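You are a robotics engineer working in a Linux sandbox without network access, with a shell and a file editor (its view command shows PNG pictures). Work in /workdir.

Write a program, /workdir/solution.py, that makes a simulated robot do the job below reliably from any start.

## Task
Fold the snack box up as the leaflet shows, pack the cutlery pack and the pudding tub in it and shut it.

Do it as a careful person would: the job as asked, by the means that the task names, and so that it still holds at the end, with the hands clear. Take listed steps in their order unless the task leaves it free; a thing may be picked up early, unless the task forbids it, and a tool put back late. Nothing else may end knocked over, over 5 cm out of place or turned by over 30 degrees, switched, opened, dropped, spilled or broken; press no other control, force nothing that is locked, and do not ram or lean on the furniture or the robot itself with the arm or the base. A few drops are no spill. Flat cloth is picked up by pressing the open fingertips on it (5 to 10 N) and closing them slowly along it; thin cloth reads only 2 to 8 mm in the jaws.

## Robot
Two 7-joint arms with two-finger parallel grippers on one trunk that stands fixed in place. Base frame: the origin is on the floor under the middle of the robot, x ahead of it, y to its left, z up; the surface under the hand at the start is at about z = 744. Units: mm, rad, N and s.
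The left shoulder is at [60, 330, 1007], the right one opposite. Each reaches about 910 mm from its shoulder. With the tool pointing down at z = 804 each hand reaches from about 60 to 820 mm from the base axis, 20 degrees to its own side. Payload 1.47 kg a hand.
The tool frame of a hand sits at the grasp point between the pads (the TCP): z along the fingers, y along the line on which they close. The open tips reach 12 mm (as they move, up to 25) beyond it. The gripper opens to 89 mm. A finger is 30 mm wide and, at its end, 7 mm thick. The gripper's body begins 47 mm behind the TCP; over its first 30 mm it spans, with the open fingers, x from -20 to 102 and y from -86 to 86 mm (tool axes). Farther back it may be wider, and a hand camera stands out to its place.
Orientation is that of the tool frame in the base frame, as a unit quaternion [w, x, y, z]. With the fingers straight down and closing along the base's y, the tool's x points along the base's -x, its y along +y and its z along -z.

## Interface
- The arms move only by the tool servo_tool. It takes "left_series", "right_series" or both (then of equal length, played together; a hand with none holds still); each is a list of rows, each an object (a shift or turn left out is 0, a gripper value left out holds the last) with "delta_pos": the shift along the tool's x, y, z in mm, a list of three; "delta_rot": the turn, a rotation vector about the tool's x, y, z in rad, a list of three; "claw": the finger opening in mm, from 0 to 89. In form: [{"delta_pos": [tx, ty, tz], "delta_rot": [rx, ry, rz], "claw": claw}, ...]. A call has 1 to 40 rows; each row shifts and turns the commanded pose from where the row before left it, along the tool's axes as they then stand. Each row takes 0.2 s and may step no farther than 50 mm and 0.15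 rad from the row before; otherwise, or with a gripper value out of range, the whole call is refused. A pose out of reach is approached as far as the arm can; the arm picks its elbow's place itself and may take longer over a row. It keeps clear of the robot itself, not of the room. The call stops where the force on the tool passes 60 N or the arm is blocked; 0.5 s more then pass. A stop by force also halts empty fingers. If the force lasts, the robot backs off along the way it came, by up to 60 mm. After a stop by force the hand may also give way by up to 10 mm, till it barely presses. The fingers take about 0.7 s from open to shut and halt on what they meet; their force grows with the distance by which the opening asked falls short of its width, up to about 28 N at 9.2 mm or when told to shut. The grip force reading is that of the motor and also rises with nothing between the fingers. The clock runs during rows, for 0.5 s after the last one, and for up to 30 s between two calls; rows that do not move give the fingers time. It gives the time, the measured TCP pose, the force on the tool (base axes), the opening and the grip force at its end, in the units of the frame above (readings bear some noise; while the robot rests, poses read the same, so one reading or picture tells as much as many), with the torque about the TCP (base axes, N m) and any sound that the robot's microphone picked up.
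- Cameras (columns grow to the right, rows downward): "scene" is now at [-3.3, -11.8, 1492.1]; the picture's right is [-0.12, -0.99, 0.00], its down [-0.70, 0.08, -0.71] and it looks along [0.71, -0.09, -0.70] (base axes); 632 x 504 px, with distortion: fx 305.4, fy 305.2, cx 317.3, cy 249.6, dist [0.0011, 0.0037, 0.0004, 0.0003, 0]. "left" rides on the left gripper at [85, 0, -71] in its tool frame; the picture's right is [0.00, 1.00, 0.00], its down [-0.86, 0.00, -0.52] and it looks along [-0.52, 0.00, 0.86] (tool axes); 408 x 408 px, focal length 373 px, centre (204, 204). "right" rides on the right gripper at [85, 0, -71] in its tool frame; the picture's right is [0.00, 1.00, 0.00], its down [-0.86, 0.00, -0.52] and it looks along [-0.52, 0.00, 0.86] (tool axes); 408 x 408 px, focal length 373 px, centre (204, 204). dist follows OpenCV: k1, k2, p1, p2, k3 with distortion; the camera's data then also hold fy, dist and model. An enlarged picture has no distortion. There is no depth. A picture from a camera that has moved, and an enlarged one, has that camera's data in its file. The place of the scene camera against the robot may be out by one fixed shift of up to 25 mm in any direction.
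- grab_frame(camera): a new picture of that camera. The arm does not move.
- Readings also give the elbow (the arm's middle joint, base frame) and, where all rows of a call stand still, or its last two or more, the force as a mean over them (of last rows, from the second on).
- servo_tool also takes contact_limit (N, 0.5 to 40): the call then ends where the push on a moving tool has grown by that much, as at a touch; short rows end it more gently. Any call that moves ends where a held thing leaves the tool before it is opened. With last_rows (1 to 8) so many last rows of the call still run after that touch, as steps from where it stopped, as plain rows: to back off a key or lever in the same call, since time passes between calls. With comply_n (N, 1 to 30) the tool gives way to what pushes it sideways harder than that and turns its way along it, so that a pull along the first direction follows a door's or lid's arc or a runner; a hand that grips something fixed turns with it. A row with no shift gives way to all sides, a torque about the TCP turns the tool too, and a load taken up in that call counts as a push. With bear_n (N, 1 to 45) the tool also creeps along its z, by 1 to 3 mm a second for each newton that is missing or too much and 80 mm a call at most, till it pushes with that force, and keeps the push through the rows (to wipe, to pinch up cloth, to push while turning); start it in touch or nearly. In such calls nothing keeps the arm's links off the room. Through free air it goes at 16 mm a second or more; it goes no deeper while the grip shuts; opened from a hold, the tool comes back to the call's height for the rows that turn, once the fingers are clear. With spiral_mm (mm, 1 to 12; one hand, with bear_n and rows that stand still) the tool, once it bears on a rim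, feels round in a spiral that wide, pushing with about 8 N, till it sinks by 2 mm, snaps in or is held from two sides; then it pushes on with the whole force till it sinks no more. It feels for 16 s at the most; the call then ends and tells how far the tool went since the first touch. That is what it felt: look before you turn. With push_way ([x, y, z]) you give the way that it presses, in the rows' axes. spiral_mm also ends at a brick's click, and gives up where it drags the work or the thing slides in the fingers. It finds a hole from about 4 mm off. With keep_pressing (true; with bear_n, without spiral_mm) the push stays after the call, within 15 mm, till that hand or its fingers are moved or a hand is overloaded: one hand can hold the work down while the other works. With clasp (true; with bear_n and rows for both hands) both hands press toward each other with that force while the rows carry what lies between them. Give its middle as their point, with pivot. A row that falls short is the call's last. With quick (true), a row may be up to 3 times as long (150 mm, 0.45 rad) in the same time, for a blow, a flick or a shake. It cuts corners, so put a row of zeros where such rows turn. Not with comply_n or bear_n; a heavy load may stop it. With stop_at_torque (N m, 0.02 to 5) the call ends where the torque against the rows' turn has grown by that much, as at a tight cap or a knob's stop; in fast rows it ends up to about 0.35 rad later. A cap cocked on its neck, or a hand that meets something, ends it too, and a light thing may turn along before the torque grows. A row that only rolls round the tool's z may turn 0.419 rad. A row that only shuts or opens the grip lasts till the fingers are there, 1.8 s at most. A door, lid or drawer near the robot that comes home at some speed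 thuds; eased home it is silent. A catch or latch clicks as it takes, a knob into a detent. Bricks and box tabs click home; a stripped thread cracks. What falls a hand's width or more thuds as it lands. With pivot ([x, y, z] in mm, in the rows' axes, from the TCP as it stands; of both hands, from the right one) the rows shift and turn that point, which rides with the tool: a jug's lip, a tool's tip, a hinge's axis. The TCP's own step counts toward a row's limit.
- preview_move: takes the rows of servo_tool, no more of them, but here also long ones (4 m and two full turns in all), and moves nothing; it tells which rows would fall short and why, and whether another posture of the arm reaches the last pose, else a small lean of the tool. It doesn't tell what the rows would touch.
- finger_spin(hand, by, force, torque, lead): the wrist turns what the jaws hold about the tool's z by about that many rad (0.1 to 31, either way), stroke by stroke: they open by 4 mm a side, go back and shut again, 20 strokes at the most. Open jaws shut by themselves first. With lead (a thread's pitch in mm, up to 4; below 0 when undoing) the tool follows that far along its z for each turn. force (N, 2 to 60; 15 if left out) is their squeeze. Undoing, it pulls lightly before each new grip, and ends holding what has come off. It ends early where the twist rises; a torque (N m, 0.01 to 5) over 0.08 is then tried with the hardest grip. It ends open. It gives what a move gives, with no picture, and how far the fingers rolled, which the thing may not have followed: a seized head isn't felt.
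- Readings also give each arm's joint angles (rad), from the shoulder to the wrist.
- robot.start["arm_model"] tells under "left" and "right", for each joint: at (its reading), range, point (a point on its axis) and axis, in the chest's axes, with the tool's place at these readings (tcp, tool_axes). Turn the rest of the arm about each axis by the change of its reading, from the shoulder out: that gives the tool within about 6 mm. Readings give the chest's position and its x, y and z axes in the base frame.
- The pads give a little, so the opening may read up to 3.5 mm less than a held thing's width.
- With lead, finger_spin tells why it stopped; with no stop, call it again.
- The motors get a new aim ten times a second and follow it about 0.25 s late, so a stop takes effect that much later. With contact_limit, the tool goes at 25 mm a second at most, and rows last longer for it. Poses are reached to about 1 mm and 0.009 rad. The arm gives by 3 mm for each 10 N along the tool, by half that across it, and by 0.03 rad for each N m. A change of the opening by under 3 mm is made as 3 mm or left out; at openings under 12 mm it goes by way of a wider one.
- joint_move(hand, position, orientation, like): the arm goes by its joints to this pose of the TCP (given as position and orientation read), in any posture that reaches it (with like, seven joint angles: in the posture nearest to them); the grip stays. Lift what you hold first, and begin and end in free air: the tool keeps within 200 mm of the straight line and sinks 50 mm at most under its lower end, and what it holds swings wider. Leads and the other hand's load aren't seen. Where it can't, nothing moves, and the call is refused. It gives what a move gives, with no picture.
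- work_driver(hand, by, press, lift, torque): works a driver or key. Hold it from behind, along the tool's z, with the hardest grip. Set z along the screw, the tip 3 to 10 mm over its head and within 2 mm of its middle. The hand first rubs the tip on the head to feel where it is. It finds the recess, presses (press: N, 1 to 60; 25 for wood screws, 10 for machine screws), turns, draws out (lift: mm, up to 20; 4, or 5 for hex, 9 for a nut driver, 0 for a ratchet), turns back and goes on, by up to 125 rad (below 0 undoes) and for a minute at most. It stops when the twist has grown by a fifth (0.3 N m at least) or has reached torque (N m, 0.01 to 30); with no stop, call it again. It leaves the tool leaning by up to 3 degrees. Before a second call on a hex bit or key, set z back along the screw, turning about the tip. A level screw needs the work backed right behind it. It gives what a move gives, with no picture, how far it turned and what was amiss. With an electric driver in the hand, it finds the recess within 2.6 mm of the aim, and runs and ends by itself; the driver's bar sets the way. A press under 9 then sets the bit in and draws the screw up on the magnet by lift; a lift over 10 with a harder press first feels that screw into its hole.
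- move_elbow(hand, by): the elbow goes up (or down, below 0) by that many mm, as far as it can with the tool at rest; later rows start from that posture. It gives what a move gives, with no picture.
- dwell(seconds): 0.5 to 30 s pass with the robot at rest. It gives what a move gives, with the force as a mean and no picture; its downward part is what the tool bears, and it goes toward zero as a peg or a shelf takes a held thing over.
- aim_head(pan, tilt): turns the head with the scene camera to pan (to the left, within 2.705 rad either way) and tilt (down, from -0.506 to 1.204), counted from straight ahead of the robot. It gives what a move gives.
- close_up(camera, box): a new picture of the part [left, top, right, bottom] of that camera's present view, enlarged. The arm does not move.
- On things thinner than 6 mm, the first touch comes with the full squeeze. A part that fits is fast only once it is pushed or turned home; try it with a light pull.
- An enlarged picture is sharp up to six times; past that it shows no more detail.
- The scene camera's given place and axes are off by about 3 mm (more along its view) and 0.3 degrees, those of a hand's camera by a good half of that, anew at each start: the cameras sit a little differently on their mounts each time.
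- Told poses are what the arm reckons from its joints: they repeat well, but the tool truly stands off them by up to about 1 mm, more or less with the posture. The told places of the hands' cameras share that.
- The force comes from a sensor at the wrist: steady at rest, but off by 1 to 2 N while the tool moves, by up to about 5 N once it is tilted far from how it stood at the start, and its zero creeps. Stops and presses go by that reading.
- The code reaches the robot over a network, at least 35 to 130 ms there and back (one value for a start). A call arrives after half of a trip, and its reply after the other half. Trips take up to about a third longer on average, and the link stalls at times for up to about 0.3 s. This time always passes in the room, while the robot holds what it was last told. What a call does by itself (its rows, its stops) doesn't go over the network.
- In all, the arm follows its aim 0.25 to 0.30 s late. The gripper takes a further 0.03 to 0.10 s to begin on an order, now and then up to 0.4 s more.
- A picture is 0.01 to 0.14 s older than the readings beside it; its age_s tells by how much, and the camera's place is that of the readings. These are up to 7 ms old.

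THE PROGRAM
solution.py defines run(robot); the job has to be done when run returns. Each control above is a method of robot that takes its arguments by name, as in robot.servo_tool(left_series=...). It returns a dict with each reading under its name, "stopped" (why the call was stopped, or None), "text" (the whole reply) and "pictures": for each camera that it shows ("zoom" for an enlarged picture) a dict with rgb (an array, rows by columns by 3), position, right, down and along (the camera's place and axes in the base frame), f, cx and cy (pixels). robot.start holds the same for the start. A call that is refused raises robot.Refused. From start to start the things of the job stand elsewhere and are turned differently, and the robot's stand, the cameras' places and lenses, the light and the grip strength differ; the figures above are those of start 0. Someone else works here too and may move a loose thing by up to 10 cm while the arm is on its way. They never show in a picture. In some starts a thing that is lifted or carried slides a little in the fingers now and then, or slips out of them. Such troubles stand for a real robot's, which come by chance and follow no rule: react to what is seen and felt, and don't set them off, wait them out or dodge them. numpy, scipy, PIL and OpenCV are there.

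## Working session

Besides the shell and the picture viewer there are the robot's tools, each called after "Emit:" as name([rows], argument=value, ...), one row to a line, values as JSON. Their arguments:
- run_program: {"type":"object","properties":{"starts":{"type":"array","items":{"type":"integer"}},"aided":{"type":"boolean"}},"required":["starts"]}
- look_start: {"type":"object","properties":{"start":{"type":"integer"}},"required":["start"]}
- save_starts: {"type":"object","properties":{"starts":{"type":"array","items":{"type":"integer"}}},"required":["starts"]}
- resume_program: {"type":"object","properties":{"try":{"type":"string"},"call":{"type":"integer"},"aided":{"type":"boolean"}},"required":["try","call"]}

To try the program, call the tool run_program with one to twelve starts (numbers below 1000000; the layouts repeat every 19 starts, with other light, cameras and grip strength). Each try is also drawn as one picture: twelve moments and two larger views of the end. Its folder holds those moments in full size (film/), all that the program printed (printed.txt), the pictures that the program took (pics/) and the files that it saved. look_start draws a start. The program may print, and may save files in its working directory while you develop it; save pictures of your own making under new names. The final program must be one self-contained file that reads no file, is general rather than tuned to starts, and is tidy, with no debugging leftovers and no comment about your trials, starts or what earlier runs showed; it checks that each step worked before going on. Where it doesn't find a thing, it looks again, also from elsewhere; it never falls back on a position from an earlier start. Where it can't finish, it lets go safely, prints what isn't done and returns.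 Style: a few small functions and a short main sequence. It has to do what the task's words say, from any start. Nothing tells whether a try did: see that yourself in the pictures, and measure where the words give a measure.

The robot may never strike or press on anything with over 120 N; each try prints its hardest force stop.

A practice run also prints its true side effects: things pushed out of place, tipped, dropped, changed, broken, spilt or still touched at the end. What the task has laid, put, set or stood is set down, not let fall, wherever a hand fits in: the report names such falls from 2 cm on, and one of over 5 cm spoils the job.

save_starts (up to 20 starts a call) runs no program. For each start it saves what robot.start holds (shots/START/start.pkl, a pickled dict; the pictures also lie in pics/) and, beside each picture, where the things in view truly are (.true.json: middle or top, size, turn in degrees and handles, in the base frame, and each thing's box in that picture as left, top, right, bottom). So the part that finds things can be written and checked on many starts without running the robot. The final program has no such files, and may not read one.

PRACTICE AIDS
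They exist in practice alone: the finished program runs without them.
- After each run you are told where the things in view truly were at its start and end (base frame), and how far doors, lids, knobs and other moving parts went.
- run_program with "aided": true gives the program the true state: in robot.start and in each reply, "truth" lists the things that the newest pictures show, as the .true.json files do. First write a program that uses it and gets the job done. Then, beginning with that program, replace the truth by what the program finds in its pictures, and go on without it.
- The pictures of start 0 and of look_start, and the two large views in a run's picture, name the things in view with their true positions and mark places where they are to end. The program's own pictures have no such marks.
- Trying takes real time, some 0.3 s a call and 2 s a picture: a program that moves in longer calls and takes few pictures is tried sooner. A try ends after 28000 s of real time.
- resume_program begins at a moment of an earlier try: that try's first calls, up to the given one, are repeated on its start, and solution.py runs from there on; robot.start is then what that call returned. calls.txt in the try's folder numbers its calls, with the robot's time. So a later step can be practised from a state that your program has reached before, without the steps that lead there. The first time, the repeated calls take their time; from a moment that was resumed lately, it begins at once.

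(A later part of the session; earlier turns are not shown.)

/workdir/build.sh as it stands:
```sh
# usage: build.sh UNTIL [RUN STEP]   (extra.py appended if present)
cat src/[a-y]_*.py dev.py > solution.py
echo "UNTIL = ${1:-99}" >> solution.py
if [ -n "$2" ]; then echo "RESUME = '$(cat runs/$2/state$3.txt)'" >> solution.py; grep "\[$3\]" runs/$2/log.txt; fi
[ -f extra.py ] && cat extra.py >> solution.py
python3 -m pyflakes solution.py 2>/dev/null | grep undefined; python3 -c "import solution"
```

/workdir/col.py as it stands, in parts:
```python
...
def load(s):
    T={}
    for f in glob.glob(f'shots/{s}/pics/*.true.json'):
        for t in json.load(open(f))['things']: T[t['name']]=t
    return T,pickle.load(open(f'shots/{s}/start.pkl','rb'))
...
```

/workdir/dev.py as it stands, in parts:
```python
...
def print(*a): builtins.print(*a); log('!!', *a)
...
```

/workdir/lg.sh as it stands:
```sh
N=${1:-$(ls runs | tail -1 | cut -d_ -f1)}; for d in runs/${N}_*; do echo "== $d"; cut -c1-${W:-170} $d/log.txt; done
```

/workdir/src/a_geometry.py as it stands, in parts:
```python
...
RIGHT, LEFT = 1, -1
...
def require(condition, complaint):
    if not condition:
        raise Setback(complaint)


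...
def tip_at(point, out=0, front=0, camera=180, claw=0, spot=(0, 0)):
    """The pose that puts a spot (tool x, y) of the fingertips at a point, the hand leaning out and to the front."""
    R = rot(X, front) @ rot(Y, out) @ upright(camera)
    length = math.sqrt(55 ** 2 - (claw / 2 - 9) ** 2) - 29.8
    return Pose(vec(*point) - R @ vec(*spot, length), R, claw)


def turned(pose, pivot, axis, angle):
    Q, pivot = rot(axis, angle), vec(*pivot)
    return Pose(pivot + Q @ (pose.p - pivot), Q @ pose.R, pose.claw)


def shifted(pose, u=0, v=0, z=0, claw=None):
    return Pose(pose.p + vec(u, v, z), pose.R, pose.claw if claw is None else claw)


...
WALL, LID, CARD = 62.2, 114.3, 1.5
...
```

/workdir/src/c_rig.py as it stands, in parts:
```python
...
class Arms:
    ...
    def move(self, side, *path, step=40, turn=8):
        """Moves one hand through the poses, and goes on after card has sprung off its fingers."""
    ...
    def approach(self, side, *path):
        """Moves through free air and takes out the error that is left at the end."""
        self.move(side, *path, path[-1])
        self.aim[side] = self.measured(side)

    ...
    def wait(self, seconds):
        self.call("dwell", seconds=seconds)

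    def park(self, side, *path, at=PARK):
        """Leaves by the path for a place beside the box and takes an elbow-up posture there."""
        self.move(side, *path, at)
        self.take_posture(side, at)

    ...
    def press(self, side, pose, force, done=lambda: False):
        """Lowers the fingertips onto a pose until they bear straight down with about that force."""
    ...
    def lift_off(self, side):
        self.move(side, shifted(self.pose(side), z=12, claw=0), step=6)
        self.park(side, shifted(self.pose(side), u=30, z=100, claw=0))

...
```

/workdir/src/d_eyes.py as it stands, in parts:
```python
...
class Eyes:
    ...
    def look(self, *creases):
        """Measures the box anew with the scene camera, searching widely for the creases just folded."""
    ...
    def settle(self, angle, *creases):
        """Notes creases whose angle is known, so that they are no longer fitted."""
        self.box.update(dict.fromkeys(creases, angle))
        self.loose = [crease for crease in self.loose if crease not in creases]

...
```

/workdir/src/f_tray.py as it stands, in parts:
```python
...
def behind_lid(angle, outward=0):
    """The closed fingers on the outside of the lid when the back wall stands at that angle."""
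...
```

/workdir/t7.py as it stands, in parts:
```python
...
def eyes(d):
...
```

```bash
cd /workdir && sh lg.sh 058 | grep -v -e bias -e 'find the'; cat sub.py; cat mont.py; cat ld.py
```

```text
== runs/058_start48
  box 491 -200 -92.6 err 1.4 0.5 -0.6 z0.3
#16 t=37 [2] slide the blank to the table's edge
  box 491 -200 -92.6 err 0.6 1.0 -0.6 z0.3
  drag to [ 385. -175. -100.] 6
  box 393 -179 -97.8 err 1.0 -1.2 0.2 z0.3
  box 391 -177 -98.0 err -0.6 1.0 -0.1 z0.3
#47 t=87 [3] raise the front wall
  box 395 -176 -101.2 err -0.5 1.5 -0.3 z0.3 front=58/83
#62 t=128 [4] slide the blank within easy reach
  box 392 -174 -101.2 err -3.0 3.5 -0.3 z0.3
  drag to [ 455. -175.  -95.] 4
  box 460 -175 -96.1 err -1.0 2.4 0.1 z0.3
  box 461 -177 -96.0 err -0.0 0.4 -0.0 z0.3
#92 t=174 [5] break the back crease
  box 461 -177 -96.0 err 0.5 0.4 -0.0 z0.3
  box 466 -178 -96.4 err -5.8 0.2 -0.1 z-29.7 front=84/72
#111 t=211 [6] raise the back wall
  stop#124 fold_back_wall+9 stopped in row 4 (left hand): the held thing left the tool; 
  box 455 -168 -101.7 err -1.8 1.1 -0.2 z0.3 back=84
#128 t=265 [7] turn the left ears in
  box 454 -169 -101.7 err -0.8 -0.5 -0.2 z0.3 back=60 lid=0 Lo=41/43 Lfe=12/94 Lbe=84/90
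#151 t=347 [8] turn the right ears in
  box 455 -166 -101.5 err -0.6 2.1 -0.3 z0.3 back=61 lid=0 Ro=42/44 Rfe=13/96 Rbe=84/90 Lo=42/43
#174 t=428 [9] lock the right wall
!! Trying to lock the right wall: the inner wall is caught.
  box 455 -162 -102.4 err -0.9 3.6 -1.3 z0.3 back=59 lid=0 Ro=77/53 Rt=0/20 Ri=0/45 Rfe=90/96 Rw=0/21 Lo=41/43
!! Trying to lock the right wall: the inner wall is caught.
  box 456 -161 -103.3 err -1.0 6.6 -0.7 z0.3 back=57 lid=-12 Ro=77/56 Rt=0/19 Ri=0/45 Rfe=90/100 Rw=0/63 Lo=44/42
!! Trying to lock the right wall: the inner wall is caught.
GAVE UP
== runs/058_start50
  box 616 -160 -179.0 err -1.0 -2.2 0.0 z0.3
#16 t=40 [2] slide the blank to the table's edge
  box 617 -160 -179.0 err 0.0 -1.8 0.0 z0.3
  drag to [ 505. -160.  -95.] 13
  box 506 -147 -108.1 err 0.5 -0.2 -0.1 z0.3
  drag to [ 505. -160.  -95.] 3
  box 506 -158 -99.5 err 0.2 -0.5 0.5 z0.3
  drag to [ 505. -160.  -95.] 2
  box 506 -159 -96.8 err 0.0 -0.8 0.2 z0.3
  box 506 -160 -96.7 err -0.4 -2.1 0.2 z0.3
#82 t=157 [3] raise the front wall
  box 508 -159 -98.6 err -0.3 -1.1 0.3 z0.3 front=54/85
#97 t=200 [4] slide the blank within easy reach
  box 506 -159 -98.6 err -2.3 -1.1 0.3 z0.3
  drag to [ 530. -175.  -95.] 2
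  box 529 -172 -95.8 err -1.2 0.0 0.2 z0.3
  box 530 -173 -95.6 err 0.4 -1.3 0.1 z0.3
#128 t=252 [5] break the back crease
  box 530 -173 -95.6 err 0.4 -1.3 0.1 z0.3
  box 536 -174 -95.9 err -6.5 -1.5 0.1 z-29.7 front=84/71
#147 t=289 [6] raise the back wall
  stop#160 fold_back_wall+9 stopped in row 4 (left hand): the held thing left the tool; 
  box 512 -170 -100.6 err -1.8 -3.2 0.3 z0.3 back=83
#164 t=345 [7] turn the left ears in
  box 512 -172 -100.2 err -1.1 -5.5 0.4 z0.3 back=64 lid=0 Lo=42/45 Lfe=19/97 Lbe=87/97
#187 t=429 [8] turn the right ears in
  box 512 -170 -100.2 err -1.1 -2.5 -0.2 z0.3 back=64 lid=0 Ro=41/42 Rfe=18/90 Rbe=83/88 Lo=43/44 Lfe=90/96 Lbe=90/96
#210 t=512 [9] lock the right wall
  stop#228 roll_side+15 stopped in row 2 (right hand): the held thing left the tool;
   #235 +23 r@100.0,0.9,78.1 r F0.4,-0.3,0.0 l F0.7,0.2,-0.7 front=87 Ro=90 Rt=86 Ri=93 Rfe=90 Rbe=90 Rw=13 Lo=43 Lfe=96 Lbe=96
   #236 +23 r@100.7,1.7,67.3 r F0.6,-0.1,0.2 l F0.7,0.3,-0.8 back=86
  heard#237 roll_side+23 click, click
   #237 +23 r@100.0,2.2,64.7 r F0.4,-3.2,5.9 l F0.5,0.9,-0.7 Rt=89 Ri=90
  box 514 -170 -99.6 err 1.9 -4.2 -0.2 z0.3 lid=0 Rw=0/13 Lo=40/43 Lfe=90/96 Lbe=90/96
#244 t=580 [10] lock the left wall
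  stop#254 roll_side+15 stopped in row 4 (left hand): the held thing left the tool; 
   #263 +23 l@100.8,1.6,78.1 r F0.6,-0.9,-0.1 l F0.5,-0.2,0.1 Lo=90 Lt=83 Li=96 Lfe=90 Lbe=90
   #264 +23 l@99.8,1.0,66.9 r F0.4,-1.0,-0.1 l F0.4,-0.6,0.1
  heard#265 roll_side+23 click, click
   #265 +23 l@100.0,1.8,65.3 r F0.4,-0.8,0.0 l F0.7,0.3,3.4 Lt=88 Li=91
  box 515 -169 -100.5 err 1.0 -2.7 -0.8 z0.3 lid=0 Rw=0/13
#272 t=628 [11] pack the cutlery pack
   #284 +9 l@402.2,161.9,59.3 r F0.3,-0.5,-0.3 l F0.4,-0.3,-0.6
   #285 +10 l@0.9,7.7,97.7 r F0.2,-0.5,-0.1 l F0.9,-0.6,0.4 back=89
   #286 +11 l@-0.9,31.5,17.9 r F0.1,-0.5,-0.5 l F0.3,-0.5,0.6 front=89
   #287 +14 l@-0.9,31.1,18.2 r F0.3,-0.5,-0.2 l F0.2,-0.6,0.2 front=86 back=87
   #288 +15 l@-0.1,5.9,129.1 r F0.1,-0.6,-0.2 l F0.0,-0.4,-0.2
   #289 +17 r@289.7,-40.0,200.4 r F0.3,-0.5,0.3 l F0.5,-0.3,-0.1
   #290 +17 r F0.3,-0.5,-0.2 l F0.3,-0.3,0.0
  heard#291 pack+17 thud
   #291 +17 l@290.1,-41.1,201.4 r F0.5,-0.4,-0.1 l F0.5,-0.1,-0.6
   #292 +17 r F0.4,-0.4,-0.3 l F0.2,-0.2,-0.4
  box 482 -160 -98.6 err 1.2 -2.7 -0.6 z0.3 lid=0 Rw=0/13
#295 t=666 [12] pack the pudding tub
!! Trying to pack the pudding tub: a finger landed on the pudding tub.
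  box 482 -160 -98.6 err 1.2 -2.7 -0.6 z0.3 lid=0 Rw=0/13
   #326 +9 l@307.8,182.6,64.4 r F0.6,-0.6,-0.1 l F0.4,-0.2,-0.3 back=89
   #327 +10 l@-0.7,-23.7,94.5 r F0.6,-0.8,-0.3 l F0.3,-0.2,-0.1 front=89
   #328 +11 l@0.5,-3.7,14.3 r F0.5,-0.7,-0.3 l F0.6,-0.5,0.5
   #329 +14 l@0.3,-5.4,17.1 r F0.7,-0.7,-0.2 l F0.5,-0.5,1.0
   #330 +15 l@-0.1,-48.5,137.1 r F0.6,-0.9,-0.5 l F0.5,-0.3,0.8
   #331 +17 r@289.5,-40.1,199.9 r F0.3,-1.0,-0.7 l F0.5,-0.5,0.7
   #332 +17 r F0.3,-0.8,-0.6 l F0.5,-0.4,0.7
   #333 +17 l@289.7,-39.6,200.8 r F0.3,-1.1,-0.4 l F0.4,-0.4,0.0
   #334 +17 r F0.4,-0.8,-0.4 l F0.5,-0.6,-0.2
  box 482 -160 -98.6 err 1.2 -2.7 -0.6 z0.3 lid=0 Rw=0/13
#336 t=730 [13] fold the tuck flap
  box 480 -160 -98.2 err -2.3 -2.9 0.1 z0.3 lid=0 flap=39 Rw=0/8
#352 t=768 [14] fold the right wing
  box 478 -158 -98.4 err -2.0 -1.9 -1.0 z0.3 lid=0 flap=38 Rw=93/95
#365 t=810 [15] fold the left wing
  box 473 -158 -98.8 err -5.7 -0.9 0.1 z0.3 lid=0 flap=36 Rw=93/95 Lw=100/96
#378 t=852 [16] shut the lid
  stop#386 shut_lid+7 stopped in row 28 (right hand): the force on the tool passed
!! Trying to shut the lid: stopped in row 28 (right hand): the force on the tool passed its limit at 62 N (the readings are from after the stop); the commanded pose is no
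  box 492 -161 -90.5 err -2.7 -2.8 0.9 z0.3 lid=8 flap=64 Rw=92/95 Lw=88/96
  stop#403 shut_lid+7 stopped in row 24 (right hand): the held thing left the tool
  stop#404 shut_lid+7 stopped in row 11 (right hand): the held thing left the tool
  box 490 -164 -99.5 err -1.5 -1.2 0.2 z0.3 lid=52 flap=60 Rw=80/95 Lw=88/96
!! Trying to shut the lid: the lid is not shut.
  box 490 -164 -99.5 err -1.5 -1.2 0.2 z0.3 lid=52 flap=60 Rw=80/95 Lw=88/96
  box 489 -166 -99.8 err -1.4 -2.1 0.1 z0.3 lid=51 flap=90 Rw=82/95 Lw=80/96
!! Trying to shut the lid: the lid is not shut.
GAVE UP
== runs/058_start54
  box 620 -347 -42.8 err 0.1 0.4 0.2 z0.1
#16 t=39 [2] slide the blank to the table's edge
  box 619 -346 -43.1 err -1.1 0.6 -0.1 z0.1
  drag to [ 525. -235. -100.] 10
  box 565 -269 -71.9 err 1.0 -1.0 0.1 z0.1
  drag to [ 525. -235. -100.] 6
  box 554 -252 -80.5 err 1.0 1.0 -0.5 z0.1
  drag to [ 525. -235. -100.] 4
  box 544 -245 -86.5 err 0.0 1.0 0.5 z0.1
  drag to [ 525. -235. -100.] 3
  box 538 -241 -90.6 err 1.0 -0.2 0.4 z0.1
  drag to [ 525. -235. -100.] 3
!! Trying to slide the blank to the table's edge: the blank does not follow the fingers.
  box 533 -236 -94.8 err 1.4 0.0 0.1 z0.1
  box 532 -236 -94.8 err 1.1 0.0 0.1 z0.1
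  box 530 -236 -94.9 err -1.0 0.5 -0.1 z0.1
#140 t=245 [3] raise the front wall
  box 532 -235 -96.1 err -0.7 1.2 -0.3 z0.1 front=51/86
#156 t=288 [4] slide the blank within easy reach
  box 530 -234 -96.1 err -3.2 1.5 -0.3 z0.1
  box 533 -235 -95.9 err -0.4 1.0 -0.1 z0.1
#168 t=309 [5] break the back crease
  box 533 -236 -95.9 err -0.4 -0.0 -0.1 z0.1
  box 537 -235 -95.9 err -5.4 1.5 0.1 z-29.9 front=84/71
#188 t=348 [6] raise the back wall
  stop#202 fold_back_wall+9 stopped in row 4 (left hand): the held thing left the tool; 
  box 517 -232 -99.3 err -2.4 0.8 -0.2 z0.1 back=85
#206 t=406 [7] turn the left ears in
  box 515 -236 -99.7 err -1.7 -3.2 -0.3 z0.1 back=60 lid=0 Lo=40/44 Lfe=16/93 Lbe=81/92
#229 t=490 [8] turn the right ears in
  box 514 -232 -99.7 err -1.4 -0.2 -0.0 z0.1 back=62 lid=0 Ro=42/43 Rfe=17/93 Rbe=83/87 Lo=42/43
#252 t=573 [9] lock the right wall
!! Trying to lock the right wall: the inner wall is caught.
  box 510 -229 -101.4 err -3.9 2.4 -1.7 z0.1 back=64 lid=0 Ro=80/51 Rt=0/18 Ri=0/58 Rw=0/26 Lo=41/42
!! Trying to lock the right wall: the inner wall is caught.
  box 501 -228 -104.4 err -8.9 4.4 -2.9 z0.1 back=78 lid=0 Ro=78/48 Rt=0/20 Ri=0/61 Rw=0/25 Lo=42/42
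  stop#317 roll_side+15 stopped in row 5 (right hand): the held thing left the tool;
!! Trying to lock the right wall: the inner wall is caught.
GAVE UP
def sub(f,a,b):
    import glob; f=glob.glob(f'src/{f}_*.py')[0] if len(f)==1 else f
    s=open(f).read(); assert s.count(a)==1,(s.count(a),a); open(f,'w').write(s.replace(a,b))
def redef(f,name,text):
    import glob,re; f=glob.glob(f'src/{f}_*.py')[0] if len(f)==1 else f
    s=open(f).read(); m=re.search(r'^( *)def %s\(.*\n((\1 .*|)\n)*'%name,s,re.M); old=m.group().rstrip('\n')
    open(f,'w').write(s.replace(old,text.strip('\n')))
import sys,glob
from PIL import Image, ImageDraw
def mont(files,out,cols=3,w=None):
    ims=[Image.open(f).convert('RGB') for f in files]
    if w: ims=[i.resize((w,int(i.height*w/i.width))) for i in ims]
    W=max(i.width for i in ims);H=max(i.height for i in ims)
    M=Image.new('RGB',(W*min(cols,len(ims)),H*((len(ims)+cols-1)//cols)))
    for k,i in enumerate(ims):
        ImageDraw.Draw(i).text((2,2),files[k].split('/')[-1],fill=(255,255,0))
        M.paste(i,(W*(k%cols),H*(k//cols)))
    M.save(out)
if __name__=='__main__':
    mont(sys.argv[3:],'m.png',int(sys.argv[1]),int(sys.argv[2]) or None)
import glob,json
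from PIL import Image
exec(''.join(open(f).read() for f in sorted(glob.glob('src/[a-y]_*.py'))))
def pic(f):
    d=json.load(open(f[:-4]+'.json')); d['rgb']=np.array(Image.open(f).convert('RGB')); return d
```

View /workdir/start0/pics/000_scene.png

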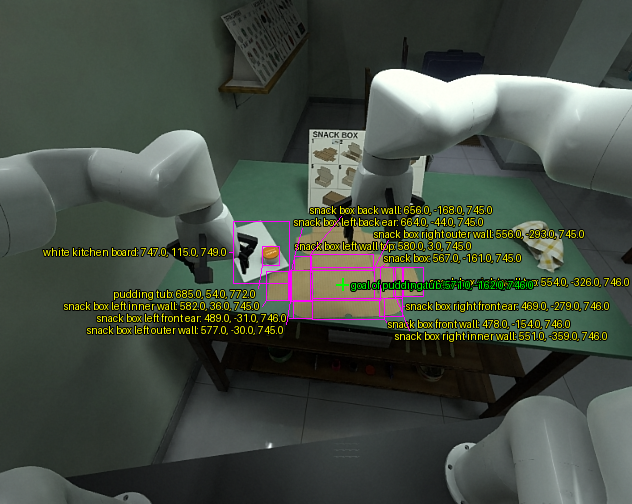

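```bash
cd /workdir && grep -h bias runs/05[6-8]_*/log.txt; cat > extra.py <<'E'
VERBOSE=('roll_side','straighten_back_wall','take_front_wall')
PICS=('straighten_back_wall+1','straighten_back_wall+2','straighten_back_wall+4','roll_side+10','roll_side+11','roll_side+12','roll_side+15')
def attempt(arms, eyes, name, step, *details):
    try: step(arms, eyes, *details); return True
    except Setback as s: print(s)
E
sh build.sh 9 058_start48 9
```

```text
  bias {'x': 18.6, 'y': -2.0, 'yaw': 0.1, 'z': 0.0}
  bias {'x': 20.0, 'y': -4.1, 'yaw': 0.4, 'z': 0.0}
  bias {'x': 7.6, 'y': -7.2, 'yaw': -0.3, 'z': 0.0}
  bias {'x': 7.6, 'y': -7.2, 'yaw': -0.3, 'z': 0.0}
  bias {'x': 18.4, 'y': -2.4, 'yaw': 0.3, 'z': 0.0}
  bias {'x': 20.1, 'y': -3.5, 'yaw': 0.5, 'z': 0.0}
  bias {'x': 16.8, 'y': -2.5, 'yaw': 0.4, 'z': 0.0}
  bias {'x': 7.9, 'y': -11.1, 'yaw': -0.2, 'z': 0.0}
  bias {'x': 11.4, 'y': -9.9, 'yaw': -0.5, 'z': 0.0}
  bias {'x': 10.4, 'y': -9.5, 'yaw': -0.6, 'z': 0.0}
  bias {'x': 7.5, 'y': -7.1, 'yaw': -0.4, 'z': 0.0}
  bias {'x': 8.6, 'y': -4.8, 'yaw': -0.3, 'z': 0.0}
  bias {'x': 8.5, 'y': -5.8, 'yaw': -0.3, 'z': 0.0}
  bias {'x': 19.1, 'y': -2.5, 'yaw': 0.2, 'z': 0.0}
  bias {'x': 20.8, 'y': -4.5, 'yaw': 0.5, 'z': 0.0}
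  bias {'x': 19.8, 'y': -2.6, 'yaw': 0.3, 'z': 0.0}
  bias {'x': 8.0, 'y': -6.5, 'yaw': -0.4, 'z': 0.0}
  bias {'x': 8.6, 'y': -5.4, 'yaw': -0.3, 'z': 0.0}
  bias {'x': 6.9, 'y': -4.4, 'yaw': -0.4, 'z': 0.0}
  bias {'x': 10.9, 'y': 1.1, 'yaw': 0.0, 'z': 0.0}
  bias {'x': 13.0, 'y': 1.4, 'yaw': 0.2, 'z': 0.0}
  bias {'x': 10.0, 'y': 2.1, 'yaw': 0.0, 'z': 0.0}
#174 t=428 [9] lock the right wall
```

Emit:
resume_program(try="058_start48", call=174, aided=true)

```text
start 48: the program ran to its end; ended at 465 s after 22 calls; force stops 0; side effects: snack box front is still touched; snack box right side is still touched; snack box right inner is still touched; picture: runs/059_start48/film.png
truly, at the start (base frame, mm): snack box middle [490.0, -201.0, 739.0], turned -92.0 degrees; cutlery pack middle [656.0, 57.0, 755.0], turned 11.0 degrees; snack box inside top [494.0, -201.0, 740.0], turned -92.0 degrees; pudding tub middle [751.0, 156.0, 764.0], turned -77.0 degrees; snack box front wall middle [401.0, -197.0, 739.0], turned to 0.0 degrees (shut 90.0, open 0.0); snack box right front ear middle [397.0, -321.0, 739.0], turned to -0.0 degrees (shut 90.0, open 0.0); snack box left front ear middle [407.0, -73.0, 739.0], turned to -0.0 degrees (shut 90.0, open 0.0); snack box right outer wall middle [484.0, -333.0, 739.0], turned to -0.0 degrees (shut 90.0, open 0.0); snack box left outer wall middle [496.0, -69.0, 739.0], turned to -0.0 degrees (shut 90.0, open 0.0); snack box back wall middle [579.0, -205.0, 739.0], turned to -0.0 degrees (shut 90.0, open 0.0); snack box right wall top middle [483.0, -366.0, 739.0], turned to -0.0 degrees (shut 90.0, open 0.0); snack box left wall top middle [497.0, -36.0, 739.0], turned to 0.0 degrees (shut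 90.0, open 0.0); snack box right back ear middle [572.0, -329.0, 739.0], turned to 0.0 degrees (shut 90.0, open 0.0); snack box right inner wall middle [481.0, -399.0, 739.0], turned to 0.0 degrees (shut 90.0, open 0.0); snack box left back ear middle [583.0, -80.0, 739.0], turned to 0.0 degrees (shut 90.0, open 0.0); snack box left inner wall middle [498.0, -3.0, 739.0], turned to 0.0 degrees (shut 90.0, open 0.0)
truly, at the end (base frame, mm): snack box middle [455.0, -168.0, 739.0], turned -101.0 degrees; cutlery pack middle [656.0, 57.0, 755.0], turned 11.0 degrees; snack box inside top [459.0, -169.0, 740.0], turned -101.0 degrees; pudding tub middle [751.0, 156.0, 764.0], turned -77.0 degrees; snack box right inner wall middle [443.0, -232.0, 802.0], turned to 84.1 degrees (shut 90.0, open 0.0); snack box right wall top middle [436.0, -262.0, 803.0], turned to 10.1 degrees (shut 90.0, open 0.0); snack box left front ear middle [441.0, -66.0, 770.0], turned to 93.3 degrees (shut 90.0, open 0.0); snack box right front ear middle [396.0, -235.0, 769.0], turned to 144.7 degrees (shut 90.0, open 0.0); snack box front wall middle [396.0, -156.0, 770.0], turned to 86.4 degrees (shut 90.0, open 0.0); snack box right outer wall middle [436.0, -265.0, 770.0], turned to 93.5 degrees (shut 90.0, open 0.0); snack box right back ear middle [486.0, -269.0, 777.0], turned to 101.0 degrees (shut 90.0, open 0.0); snack box left outer wall middle [480.0, -46.0, 760.0], turned to 42.6 degrees (shut 90.0, open 0.0); snack box left wall top middle [484.0, -22.0, 783.0], turned to 1.2 degrees (shut 90.0, open 0.0); snack box left back ear middle [523.0, -81.0, 777.0], turned to 89.6 degrees (shut 90.0, open 0.0); snack box left inner wall middle [489.0, 0.0, 806.0], turned to 1.3 degrees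 (shut 90.0, open 0.0); snack box back wall middle [527.0, -182.0, 766.0], turned to 61.5 degrees (shut 90.0, open 0.0)
truly, parts that move: snack box front wall turns from 90 (shut) to 0 (open) degrees: 0 at the start, 0 to 140.4 on the way, 86.4 at the end; snack box right front ear turns from 90 (shut) to 0 (open) degrees: -0 at the start, -5.3 to 161.3 on the way, 144.7 at the end; snack box left front ear turns from 90 (shut) to 0 (open) degrees: -0 at the start, -5.3 to 157.3 on the way, 93.3 at the end; snack box right outer wall turns from 90 (shut) to 0 (open) degrees: -0 at the start, -0 to 93.5 on the way, 93.5 at the end; snack box left outer wall turns from 90 (shut) to 0 (open) degrees: -0 at the start, -0.2 to 80.2 on the way, 42.6 at the end; snack box back wall turns from 90 (shut) to 0 (open) degrees: -0 at the start, -0 to 92.1 on the way, 61.5 at the end; snack box right wall top turns from 90 (shut) to 0 (open) degrees: -0 at the start, -0 to 26.5 on the way, 10.1 at the end; snack box left wall top turns from 90 (shut) to 0 (open) degrees: 0 at the start, -0.5 to 6.7 on the way, 1.2 at the end
the inner wall is caught
```

```bash
cd /workdir && sh lg.sh; ls runs/059_start48/pics | grep png; python3 mont.py 3 500 $(ls runs/059_start48/pics/*zoom.png | head -9)
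```

```text
== runs/059_start48
#174 t=0 [9] lock the right wall
   #175 +2 l@41.5,-59.4,80.7 r F0.0,0.0,0.3 l F0.2,-0.2,-0.2 front=84 back=66 Rfe=96 Rbe=90 Lo=43 Lfe=93 Lbe=90
   #176 +3 l@41.8,-59.8,20.7 r F0.3,0.2,0.4 l F-0.0,-0.2,0.2 Ro=44
   #177 +4 l@41.7,-60.3,20.0 r F0.1,-0.1,0.4 l F-0.2,-0.4,-0.1 front=87
   #178 +1 r@100.9,112.8,102.2 r F0.1,1.4,1.5 l F0.2,-0.2,-0.2 lid=-2 Rw=31
   #180 +2 r@89.1,69.8,106.1 r F1.3,1.7,1.6 l F0.5,-0.5,-0.4 Rw=44
   #182 +3 r F1.1,1.6,1.5 l F0.9,-0.5,-0.3
   #183 +4 r@95.8,93.0,106.1 r F0.3,1.4,1.3 l F0.2,-0.4,0.1 Rw=32
   #185 +5 r@289.5,-41.6,199.7 r F-0.0,-0.3,0.4 l F0.2,-0.0,-0.2 back=53
   #186 +5 r F0.1,-0.5,0.4 l F0.1,-0.0,-0.4
   #187 +10 r@226.5,-18.6,57.6 r F-1.5,0.6,1.4 l F0.2,-0.4,-0.2
   #189 +11 r@134.3,-17.2,102.1 r F-0.8,0.1,0.4 l F0.6,-0.0,-0.3 Ro=78 Rt=4 Ri=4
   #191 +12 r@80.3,-15.8,76.6 r F-2.6,-1.0,7.4 l F0.5,0.4,-0.4 back=58 Ro=94 Rt=26 Ri=52 Rfe=142 Rbe=102
   #193 +15 r@79.7,-16.1,66.7 r F-2.1,0.4,6.8 l F-1.4,-0.4,-0.6 back=61 Rt=23 Ri=68 Rfe=133
   #195 +15 r@77.4,-14.2,60.3 r F-3.0,-2.7,20.5 l F-1.9,1.2,-0.1 Rt=10 Ri=84 Rfe=145
!! the inner wall is caught
GAVE UP
213_zoom.png
218_zoom.png
221_zoom.png
224_zoom.png
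228_zoom.png
230_zoom.png
232_zoom.png
234_zoom.png
237_zoom.png
```

View /workdir/m.png

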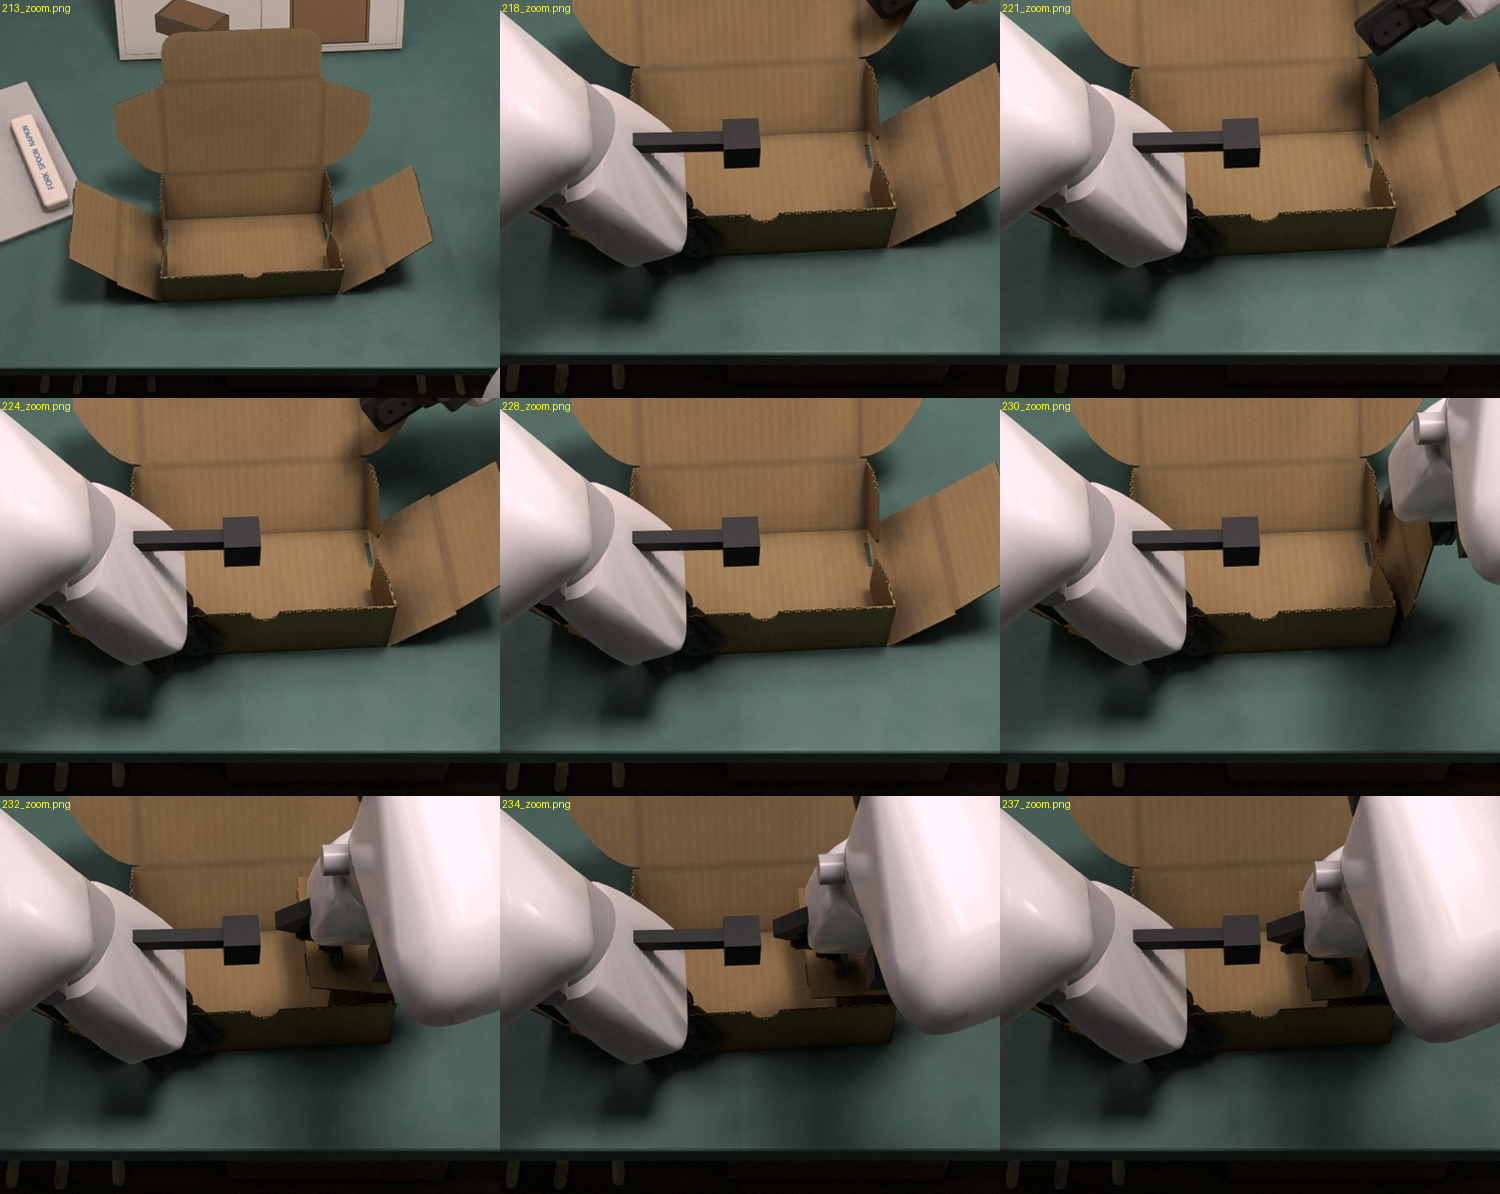

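```bash
cd /workdir && ls runs/058_start48 runs/058_start48/film; ls runs/058_start48/pics | grep png | tr '\n' ' '; sed -n 112,130p runs/058_start48/calls.txt | cut -c1-200; cat > extra.py <<'E'
VERBOSE=('fold_back_wall',)
PICS=('fold_back_wall+3','fold_back_wall+5','fold_back_wall+6','fold_back_wall+8')
def attempt(arms, eyes, name, step, *details):
    try: globals()[step.__name__](arms, eyes, *details); return True
    except Setback as s: print(s)
def fold_back_wall(arms, eyes):
    arms.press(LEFT, turned(tip_at((204, 0, CARD), out=38, claw=60, spot=(-15, 0)), (204, 0, 0), Z, -35), 14)
    eyes.settle(0, "base")
    arms.approach(RIGHT, shifted(behind_lid(9, 75), v=-20, z=90), behind_lid(9, 65))
    for a in (9, 20, 35, 50), (65, 80), (95,), (110,), (122,), (135,), (150,):
        arms.move(RIGHT, *map(behind_lid, a), step=20)
    arms.wait(20)
    arms.move(RIGHT, *map(behind_lid, (135, 122, 110, 95)), step=20)
    arms.move(RIGHT, behind_lid(75), step=5, turn=2)
    arms.park(RIGHT, behind_lid(65), behind_lid(65, 110))
    arms.lift_off(LEFT)
    require(eyes.look("back")["back"] > 65, "the back wall does not stand")
E
sh build.sh 6 058_start48 6
```

```text
runs/058_start48:
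calls.txt
film
film.png
log.txt
looks.pkl
pics
printed.txt
solution.py
state1.txt
state2.txt
state3.txt
state4.txt
state5.txt
state6.txt
state7.txt
state8.txt
state9.txt

runs/058_start48/film:
00_0s.png
01_23s.png
02_49s.png
03_78s.png
04_105s.png
05_139s.png
06_188s.png
07_249s.png
08_312s.png
09_396s.png
10_492s.png
11_593s.png
000_left.png 000_right.png 000_scene.png 005_scene.png 011_scene.png 013_right.png 016_right.png 019_zoom.png 020_zoom.png 045_zoom.png 047_right.png 050_right.png 053_zoom.png 078_zoom.png 079_zoom.png 100_zoom.png 103_right.png 105_right.png 109_zoom.png 114_zoom.png 136_zoom.png 156_zoom.png 183_zoom.png 210_zoom.png 237_zoom.png 262_zoom.png 112 214.7 s servo_tool
113 215.8 s servo_tool
114 216.8 s servo_tool
115 217.7 s servo_tool
116 218.4 s servo_tool
117 223.2 s servo_tool
118 228.6 s servo_tool
119 249.2 s dwell
120 251.4 s servo_tool
121 253.5 s servo_tool
122 258.3 s servo_tool
123 259.0 s joint_move
124 260.2 s servo_tool
125 261.0 s servo_tool
126 264.4 s servo_tool
127 265.3 s joint_move
128 265.4 s close_up
129 269.5 s servo_tool
130 270.9 s servo_tool
#111 t=211 [6] raise the back wall
```

Emit:
resume_program(try="058_start48", call=111, aided=true)

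```text
start 48: the program ran to its end; ended at 270 s after 34 calls; force stops 0; side effects: none; picture: runs/060_start48/film.png
truly, at the start (base frame, mm): snack box middle [490.0, -201.0, 739.0], turned -92.0 degrees; cutlery pack middle [656.0, 57.0, 755.0], turned 11.0 degrees; snack box inside top [494.0, -201.0, 740.0], turned -92.0 degrees; pudding tub middle [751.0, 156.0, 764.0], turned -77.0 degrees; snack box front wall middle [401.0, -197.0, 739.0], turned to 0.0 degrees (shut 90.0, open 0.0); snack box right front ear middle [397.0, -321.0, 739.0], turned to -0.0 degrees (shut 90.0, open 0.0); snack box left front ear middle [407.0, -73.0, 739.0], turned to -0.0 degrees (shut 90.0, open 0.0); snack box right outer wall middle [484.0, -333.0, 739.0], turned to -0.0 degrees (shut 90.0, open 0.0); snack box left outer wall middle [496.0, -69.0, 739.0], turned to -0.0 degrees (shut 90.0, open 0.0); snack box back wall middle [579.0, -205.0, 739.0], turned to -0.0 degrees (shut 90.0, open 0.0); snack box right wall top middle [483.0, -366.0, 739.0], turned to -0.0 degrees (shut 90.0, open 0.0); snack box left wall top middle [497.0, -36.0, 739.0], turned to 0.0 degrees (shut 90.0, open 0.0); snack box right back ear middle [572.0, -329.0, 739.0], turned to 0.0 degrees (shut 90.0, open 0.0); snack box right inner wall middle [481.0, -399.0, 739.0], turned to 0.0 degrees (shut 90.0, open 0.0); snack box left back ear middle [583.0, -80.0, 739.0], turned to 0.0 degrees (shut 90.0, open 0.0); snack box left inner wall middle [498.0, -3.0, 739.0], turned to 0.0 degrees (shut 90.0, open 0.0)
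truly, at the end (base frame, mm): snack box middle [459.0, -169.0, 739.0], turned -101.0 degrees; cutlery pack middle [656.0, 57.0, 755.0], turned 11.0 degrees; snack box inside top [463.0, -170.0, 740.0], turned -101.0 degrees; pudding tub middle [751.0, 156.0, 764.0], turned -77.0 degrees; snack box right lid wing middle [501.0, -295.0, 860.0], turned to 1.5 degrees (shut 90.0, open 0.0); snack box left lid wing middle [546.0, -68.0, 860.0], turned to 0.7 degrees (shut 90.0, open 0.0); snack box left inner wall middle [497.0, 25.0, 739.0], turned to 0.0 degrees (shut 90.0, open 0.0); snack box right inner wall middle [420.0, -363.0, 740.0], turned to 0.7 degrees (shut 90.0, open 0.0); snack box left front ear middle [417.0, -34.0, 767.0], turned to -1.0 degrees (shut 90.0, open 0.0); snack box left wall top middle [491.0, -7.0, 739.0], turned to -0.0 degrees (shut 90.0, open 0.0); snack box right wall top middle [427.0, -331.0, 739.0], turned to 0.7 degrees (shut 90.0, open 0.0); snack box right front ear middle [368.0, -278.0, 767.0], turned to -1.0 degrees (shut 90.0, open 0.0); snack box right back ear middle [495.0, -303.0, 768.0], turned to -1.0 degrees (shut 90.0, open 0.0); snack box left outer wall middle [484.0, -39.0, 739.0], turned to 0.0 degrees (shut 90.0, open 0.0); snack box left back ear middle [543.0, -59.0, 768.0], turned to -1.0 degrees (shut 90.0, open 0.0); snack box right outer wall middle [433.0, -298.0, 739.0], turned to -0.0 degrees (shut 90.0, open 0.0)
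truly, parts that move: snack box front wall turns from 90 (shut) to 0 (open) degrees: 0 at the start, 0 to 140.4 on the way, 72.5 at the end; snack box right front ear turns from 90 (shut) to 0 (open) degrees: -0 at the start, -5.3 to -0 on the way, -1 at the end; snack box left front ear turns from 90 (shut) to 0 (open) degrees: -0 at the start, -5.3 to -0 on the way, -1 at the end; snack box right outer wall turns from 90 (shut) to 0 (open) degrees: -0 at the start, -2.3 to 0.5 on the way, -0 at the end; snack box left outer wall turns from 90 (shut) to 0 (open) degrees: -0 at the start, -0.3 to 4.9 on the way, 0 at the end; snack box back wall turns from 90 (shut) to 0 (open) degrees: -0 at the start, -0 to 92.8 on the way, 85.5 at the end; snack box right wall top turns from 90 (shut) to 0 (open) degrees: -0 at the start, -0 to 0.7 on the way, 0.7 at the end; snack box left wall top turns from 90 (shut) to 0 (open) degrees: 0 at the start, -0.6 to 3.1 on the way, -0 at the end
```

```bash
cd /workdir && sh lg.sh; python3 mont.py 4 380 $(ls runs/060_start48/pics/*zoom.png | tail -12)
```

```text
== runs/060_start48
#111 t=0 [6] raise the back wall
   #112 +1 l@194.0,7.5,25.3 r F-0.6,0.0,0.2 l F-0.1,-0.6,0.4 front=72 back=30
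   #113 +1 l@194.9,7.4,14.0 r F-0.4,-0.0,0.1 l F-0.2,-0.1,-0.1
   #114 +1 l@194.2,7.4,10.6 r F-0.5,-0.1,0.1 l F-0.1,-0.7,0.0
   #115 +1 l@193.6,8.3,9.7 r F-0.4,-0.2,0.0 l F0.4,-1.5,6.7
   #116 +1 l@193.6,8.2,9.5 r F-0.3,-0.0,0.0 l F0.4,-2.0,11.5
   #117 +1 l@193.6,8.3,9.5 r F-0.5,-0.2,0.3 l F1.2,-3.0,15.7
   #118 +3 r@171.2,176.8,18.0 r F-0.6,1.7,1.3 l F0.8,-2.5,15.3
   #120 +5 r@106.5,135.4,92.2 r F-0.8,1.9,1.1 l F0.9,-2.4,15.1 back=55 Rw=6 Lo=3
   #122 +5 r@91.2,77.1,106.5 r F1.5,2.7,0.8 l F0.5,-2.3,14.8 back=79 lid=3 Rw=9 Li=3
   #124 +5 r@88.1,48.6,102.3 r F0.9,2.5,0.7 l F0.5,-2.5,15.0 Rw=6 Lt=3
   #126 +5 r@88.5,24.3,92.5 r F1.2,2.9,1.0 l F0.7,-2.5,15.0 Rbe=2 Rw=2
   #128 +5 r@89.8,8.3,81.9 r F1.2,3.3,0.6 l F0.7,-2.8,15.3 Ro=-2 Rbe=-0 Lbe=-2
   #130 +5 r@88.6,-8.8,68.2 r F2.1,3.5,1.0 l F0.3,-1.9,14.5 Rw=5 Li=1
   #132 +5 r@85.5,-23.2,50.8 r F-0.8,3.7,7.0 l F-0.0,-2.0,14.1 lid=9 Ro=0 Rbe=-4 Rw=11 Lo=-0 Lt=0
   #134 +6 r F0.0,2.3,3.6 l F-0.2,-2.1,14.3 lid=6 Rbe=-14 Rw=6 Lbe=-14
   #136 +7 r@88.4,49.2,101.8 r F0.7,1.4,0.6 l F0.3,-2.5,14.9 back=93 lid=2 Rbe=-1 Rw=2 Lbe=-1
   #137 +8 r@93.9,87.1,106.8 r F0.3,1.2,0.8 l F0.5,-2.2,14.9 back=88
   #139 +9 r@290.3,-41.1,199.0 r F-0.5,-0.2,0.2 l F0.3,-1.1,14.1
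   #140 +9 r F-0.4,0.1,0.5 l F-0.1,-1.8,14.2
  stop#141 fold_back_wall+10 stopped in row 4 (left hand): the held thing left the tool; 
   #141 +10 l@191.2,10.1,15.8 r F-0.5,-0.1,0.3 l F-0.2,-0.5,0.3 back=86
   #142 +10 l@191.1,11.4,18.4 r F-0.3,0.1,0.3 l F0.2,-0.4,0.2
   #143 +10 l@290.1,-39.5,199.9 r F-0.3,0.1,0.0 l F0.1,-0.2,0.2
   #144 +10 r F0.0,0.0,0.1 l F0.1,-0.4,0.4
  box 457 -168 -101.4 err -1.9 1.1 -0.2 z0.3 back=84
END #145 t=270
```

View /workdir/m.png

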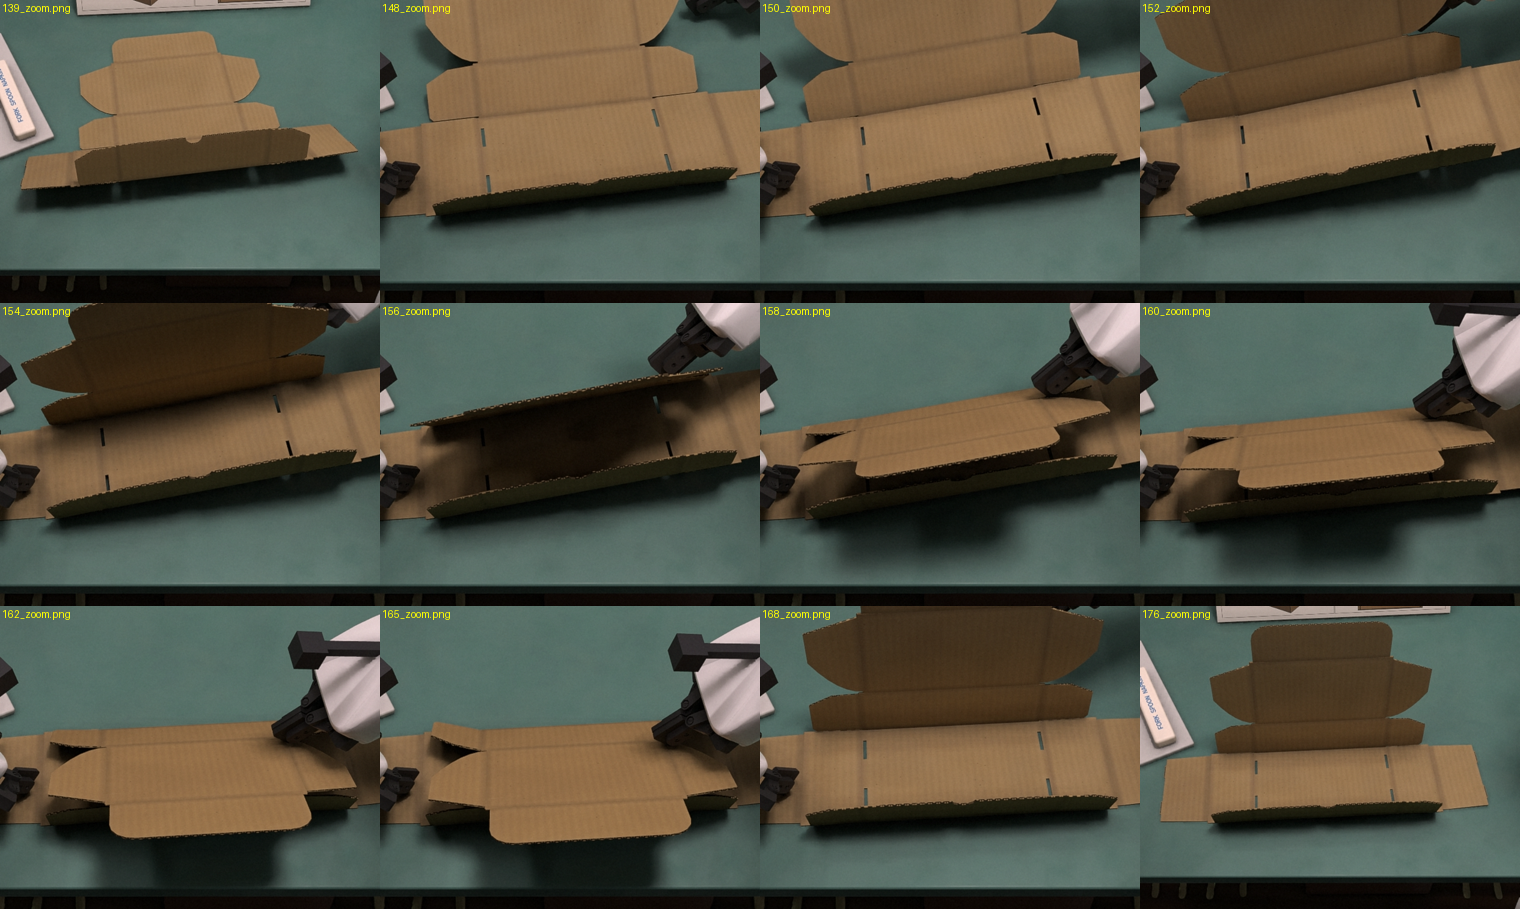

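```bash
cd /workdir && cat t7.py; python3 - <<'E'
import pickle
L=pickle.load(open('runs/058_start50/looks.pkl','rb'))
for i,l in enumerate(L): print(i,l[0],l[2])
E
python3 t7.py 058_start50 10 13 17 19
```

```text
from ld import *
import sys,pickle,zlib,base64
src=open('dev.py').read(); exec(src[src.index('TN = '):src.index('class Spy')]+src[src.index('def true_place'):src.index('def report')])
def eyes(d):
    class R:
        def close_up(s,**k): return {'pictures':{'zoom':pic(s.f)}}
    class A: pass
    e=Eyes(R(),A()); st=pickle.loads(zlib.decompress(base64.b64decode(open(f'runs/{d}/state2.txt').read())))[3]
    for k,v in st.items():
        if k in('scene','palette'): o=object.__new__(globals()[v[0]]); vars(o).update(v[1]); v=o
        setattr(e,k,v)
    return e,pickle.load(open(f'runs/{d}/looks.pkl','rb'))
def truth(b,T):
    b={**b,**dict(zip(PLACE,true_place(T)))}
    for n,k in TN.items():
        if n in T: b[k]=T[n]['now']
    return b
def zoomfile(d,n): return sorted(glob.glob(f'runs/{d}/pics/*zoom.png'))[n-1]
if __name__=='__main__':
    d=sys.argv[1]; e,L=eyes(d); M=[]
    for i in map(int,sys.argv[2:]):
        n,b,cr,loose,e.bias,T=L[i]; e.robot.f=zoomfile(d,n); e.box=truth({**b,'front':86},T); v,E=e.scene_evidence()
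        im=np.clip(v.rgb[...,::-1]*1.3,0,255).astype(np.uint8); ev=cv2.cvtColor((E*127+128).astype(np.uint8),cv2.COLOR_GRAY2BGR)
        cv2.drawContours(ev,cv2.findContours(v.cover(outlines(e.biased(e.box,1)).values()),0,1)[0],-1,(0,0,255))
        M.append(cv2.resize(np.vstack([im,ev]),(460,760),interpolation=cv2.INTER_AREA))
    cv2.imwrite('m.png',np.hstack(M))
0 2 ()
1 3 ()
2 4 ()
3 5 ()
4 7 ('front',)
5 8 ()
6 9 ()
7 11 ('base',)
8 12 ('base',)
9 13 ('back',)
10 14 (('outer', -1), ('front ear', -1), ('back ear', -1))
11 15 (('outer', 1), ('front ear', 1), ('back ear', 1))
12 16 ()
13 17 ()
14 21 ()
15 25 ()
16 28 ()
17 30 ('flap',)
18 31 (('wing', 1),)
19 32 (('wing', -1),)
20 33 ()
21 34 ('lid',)
22 35 ()
23 36 ('lid',)
```

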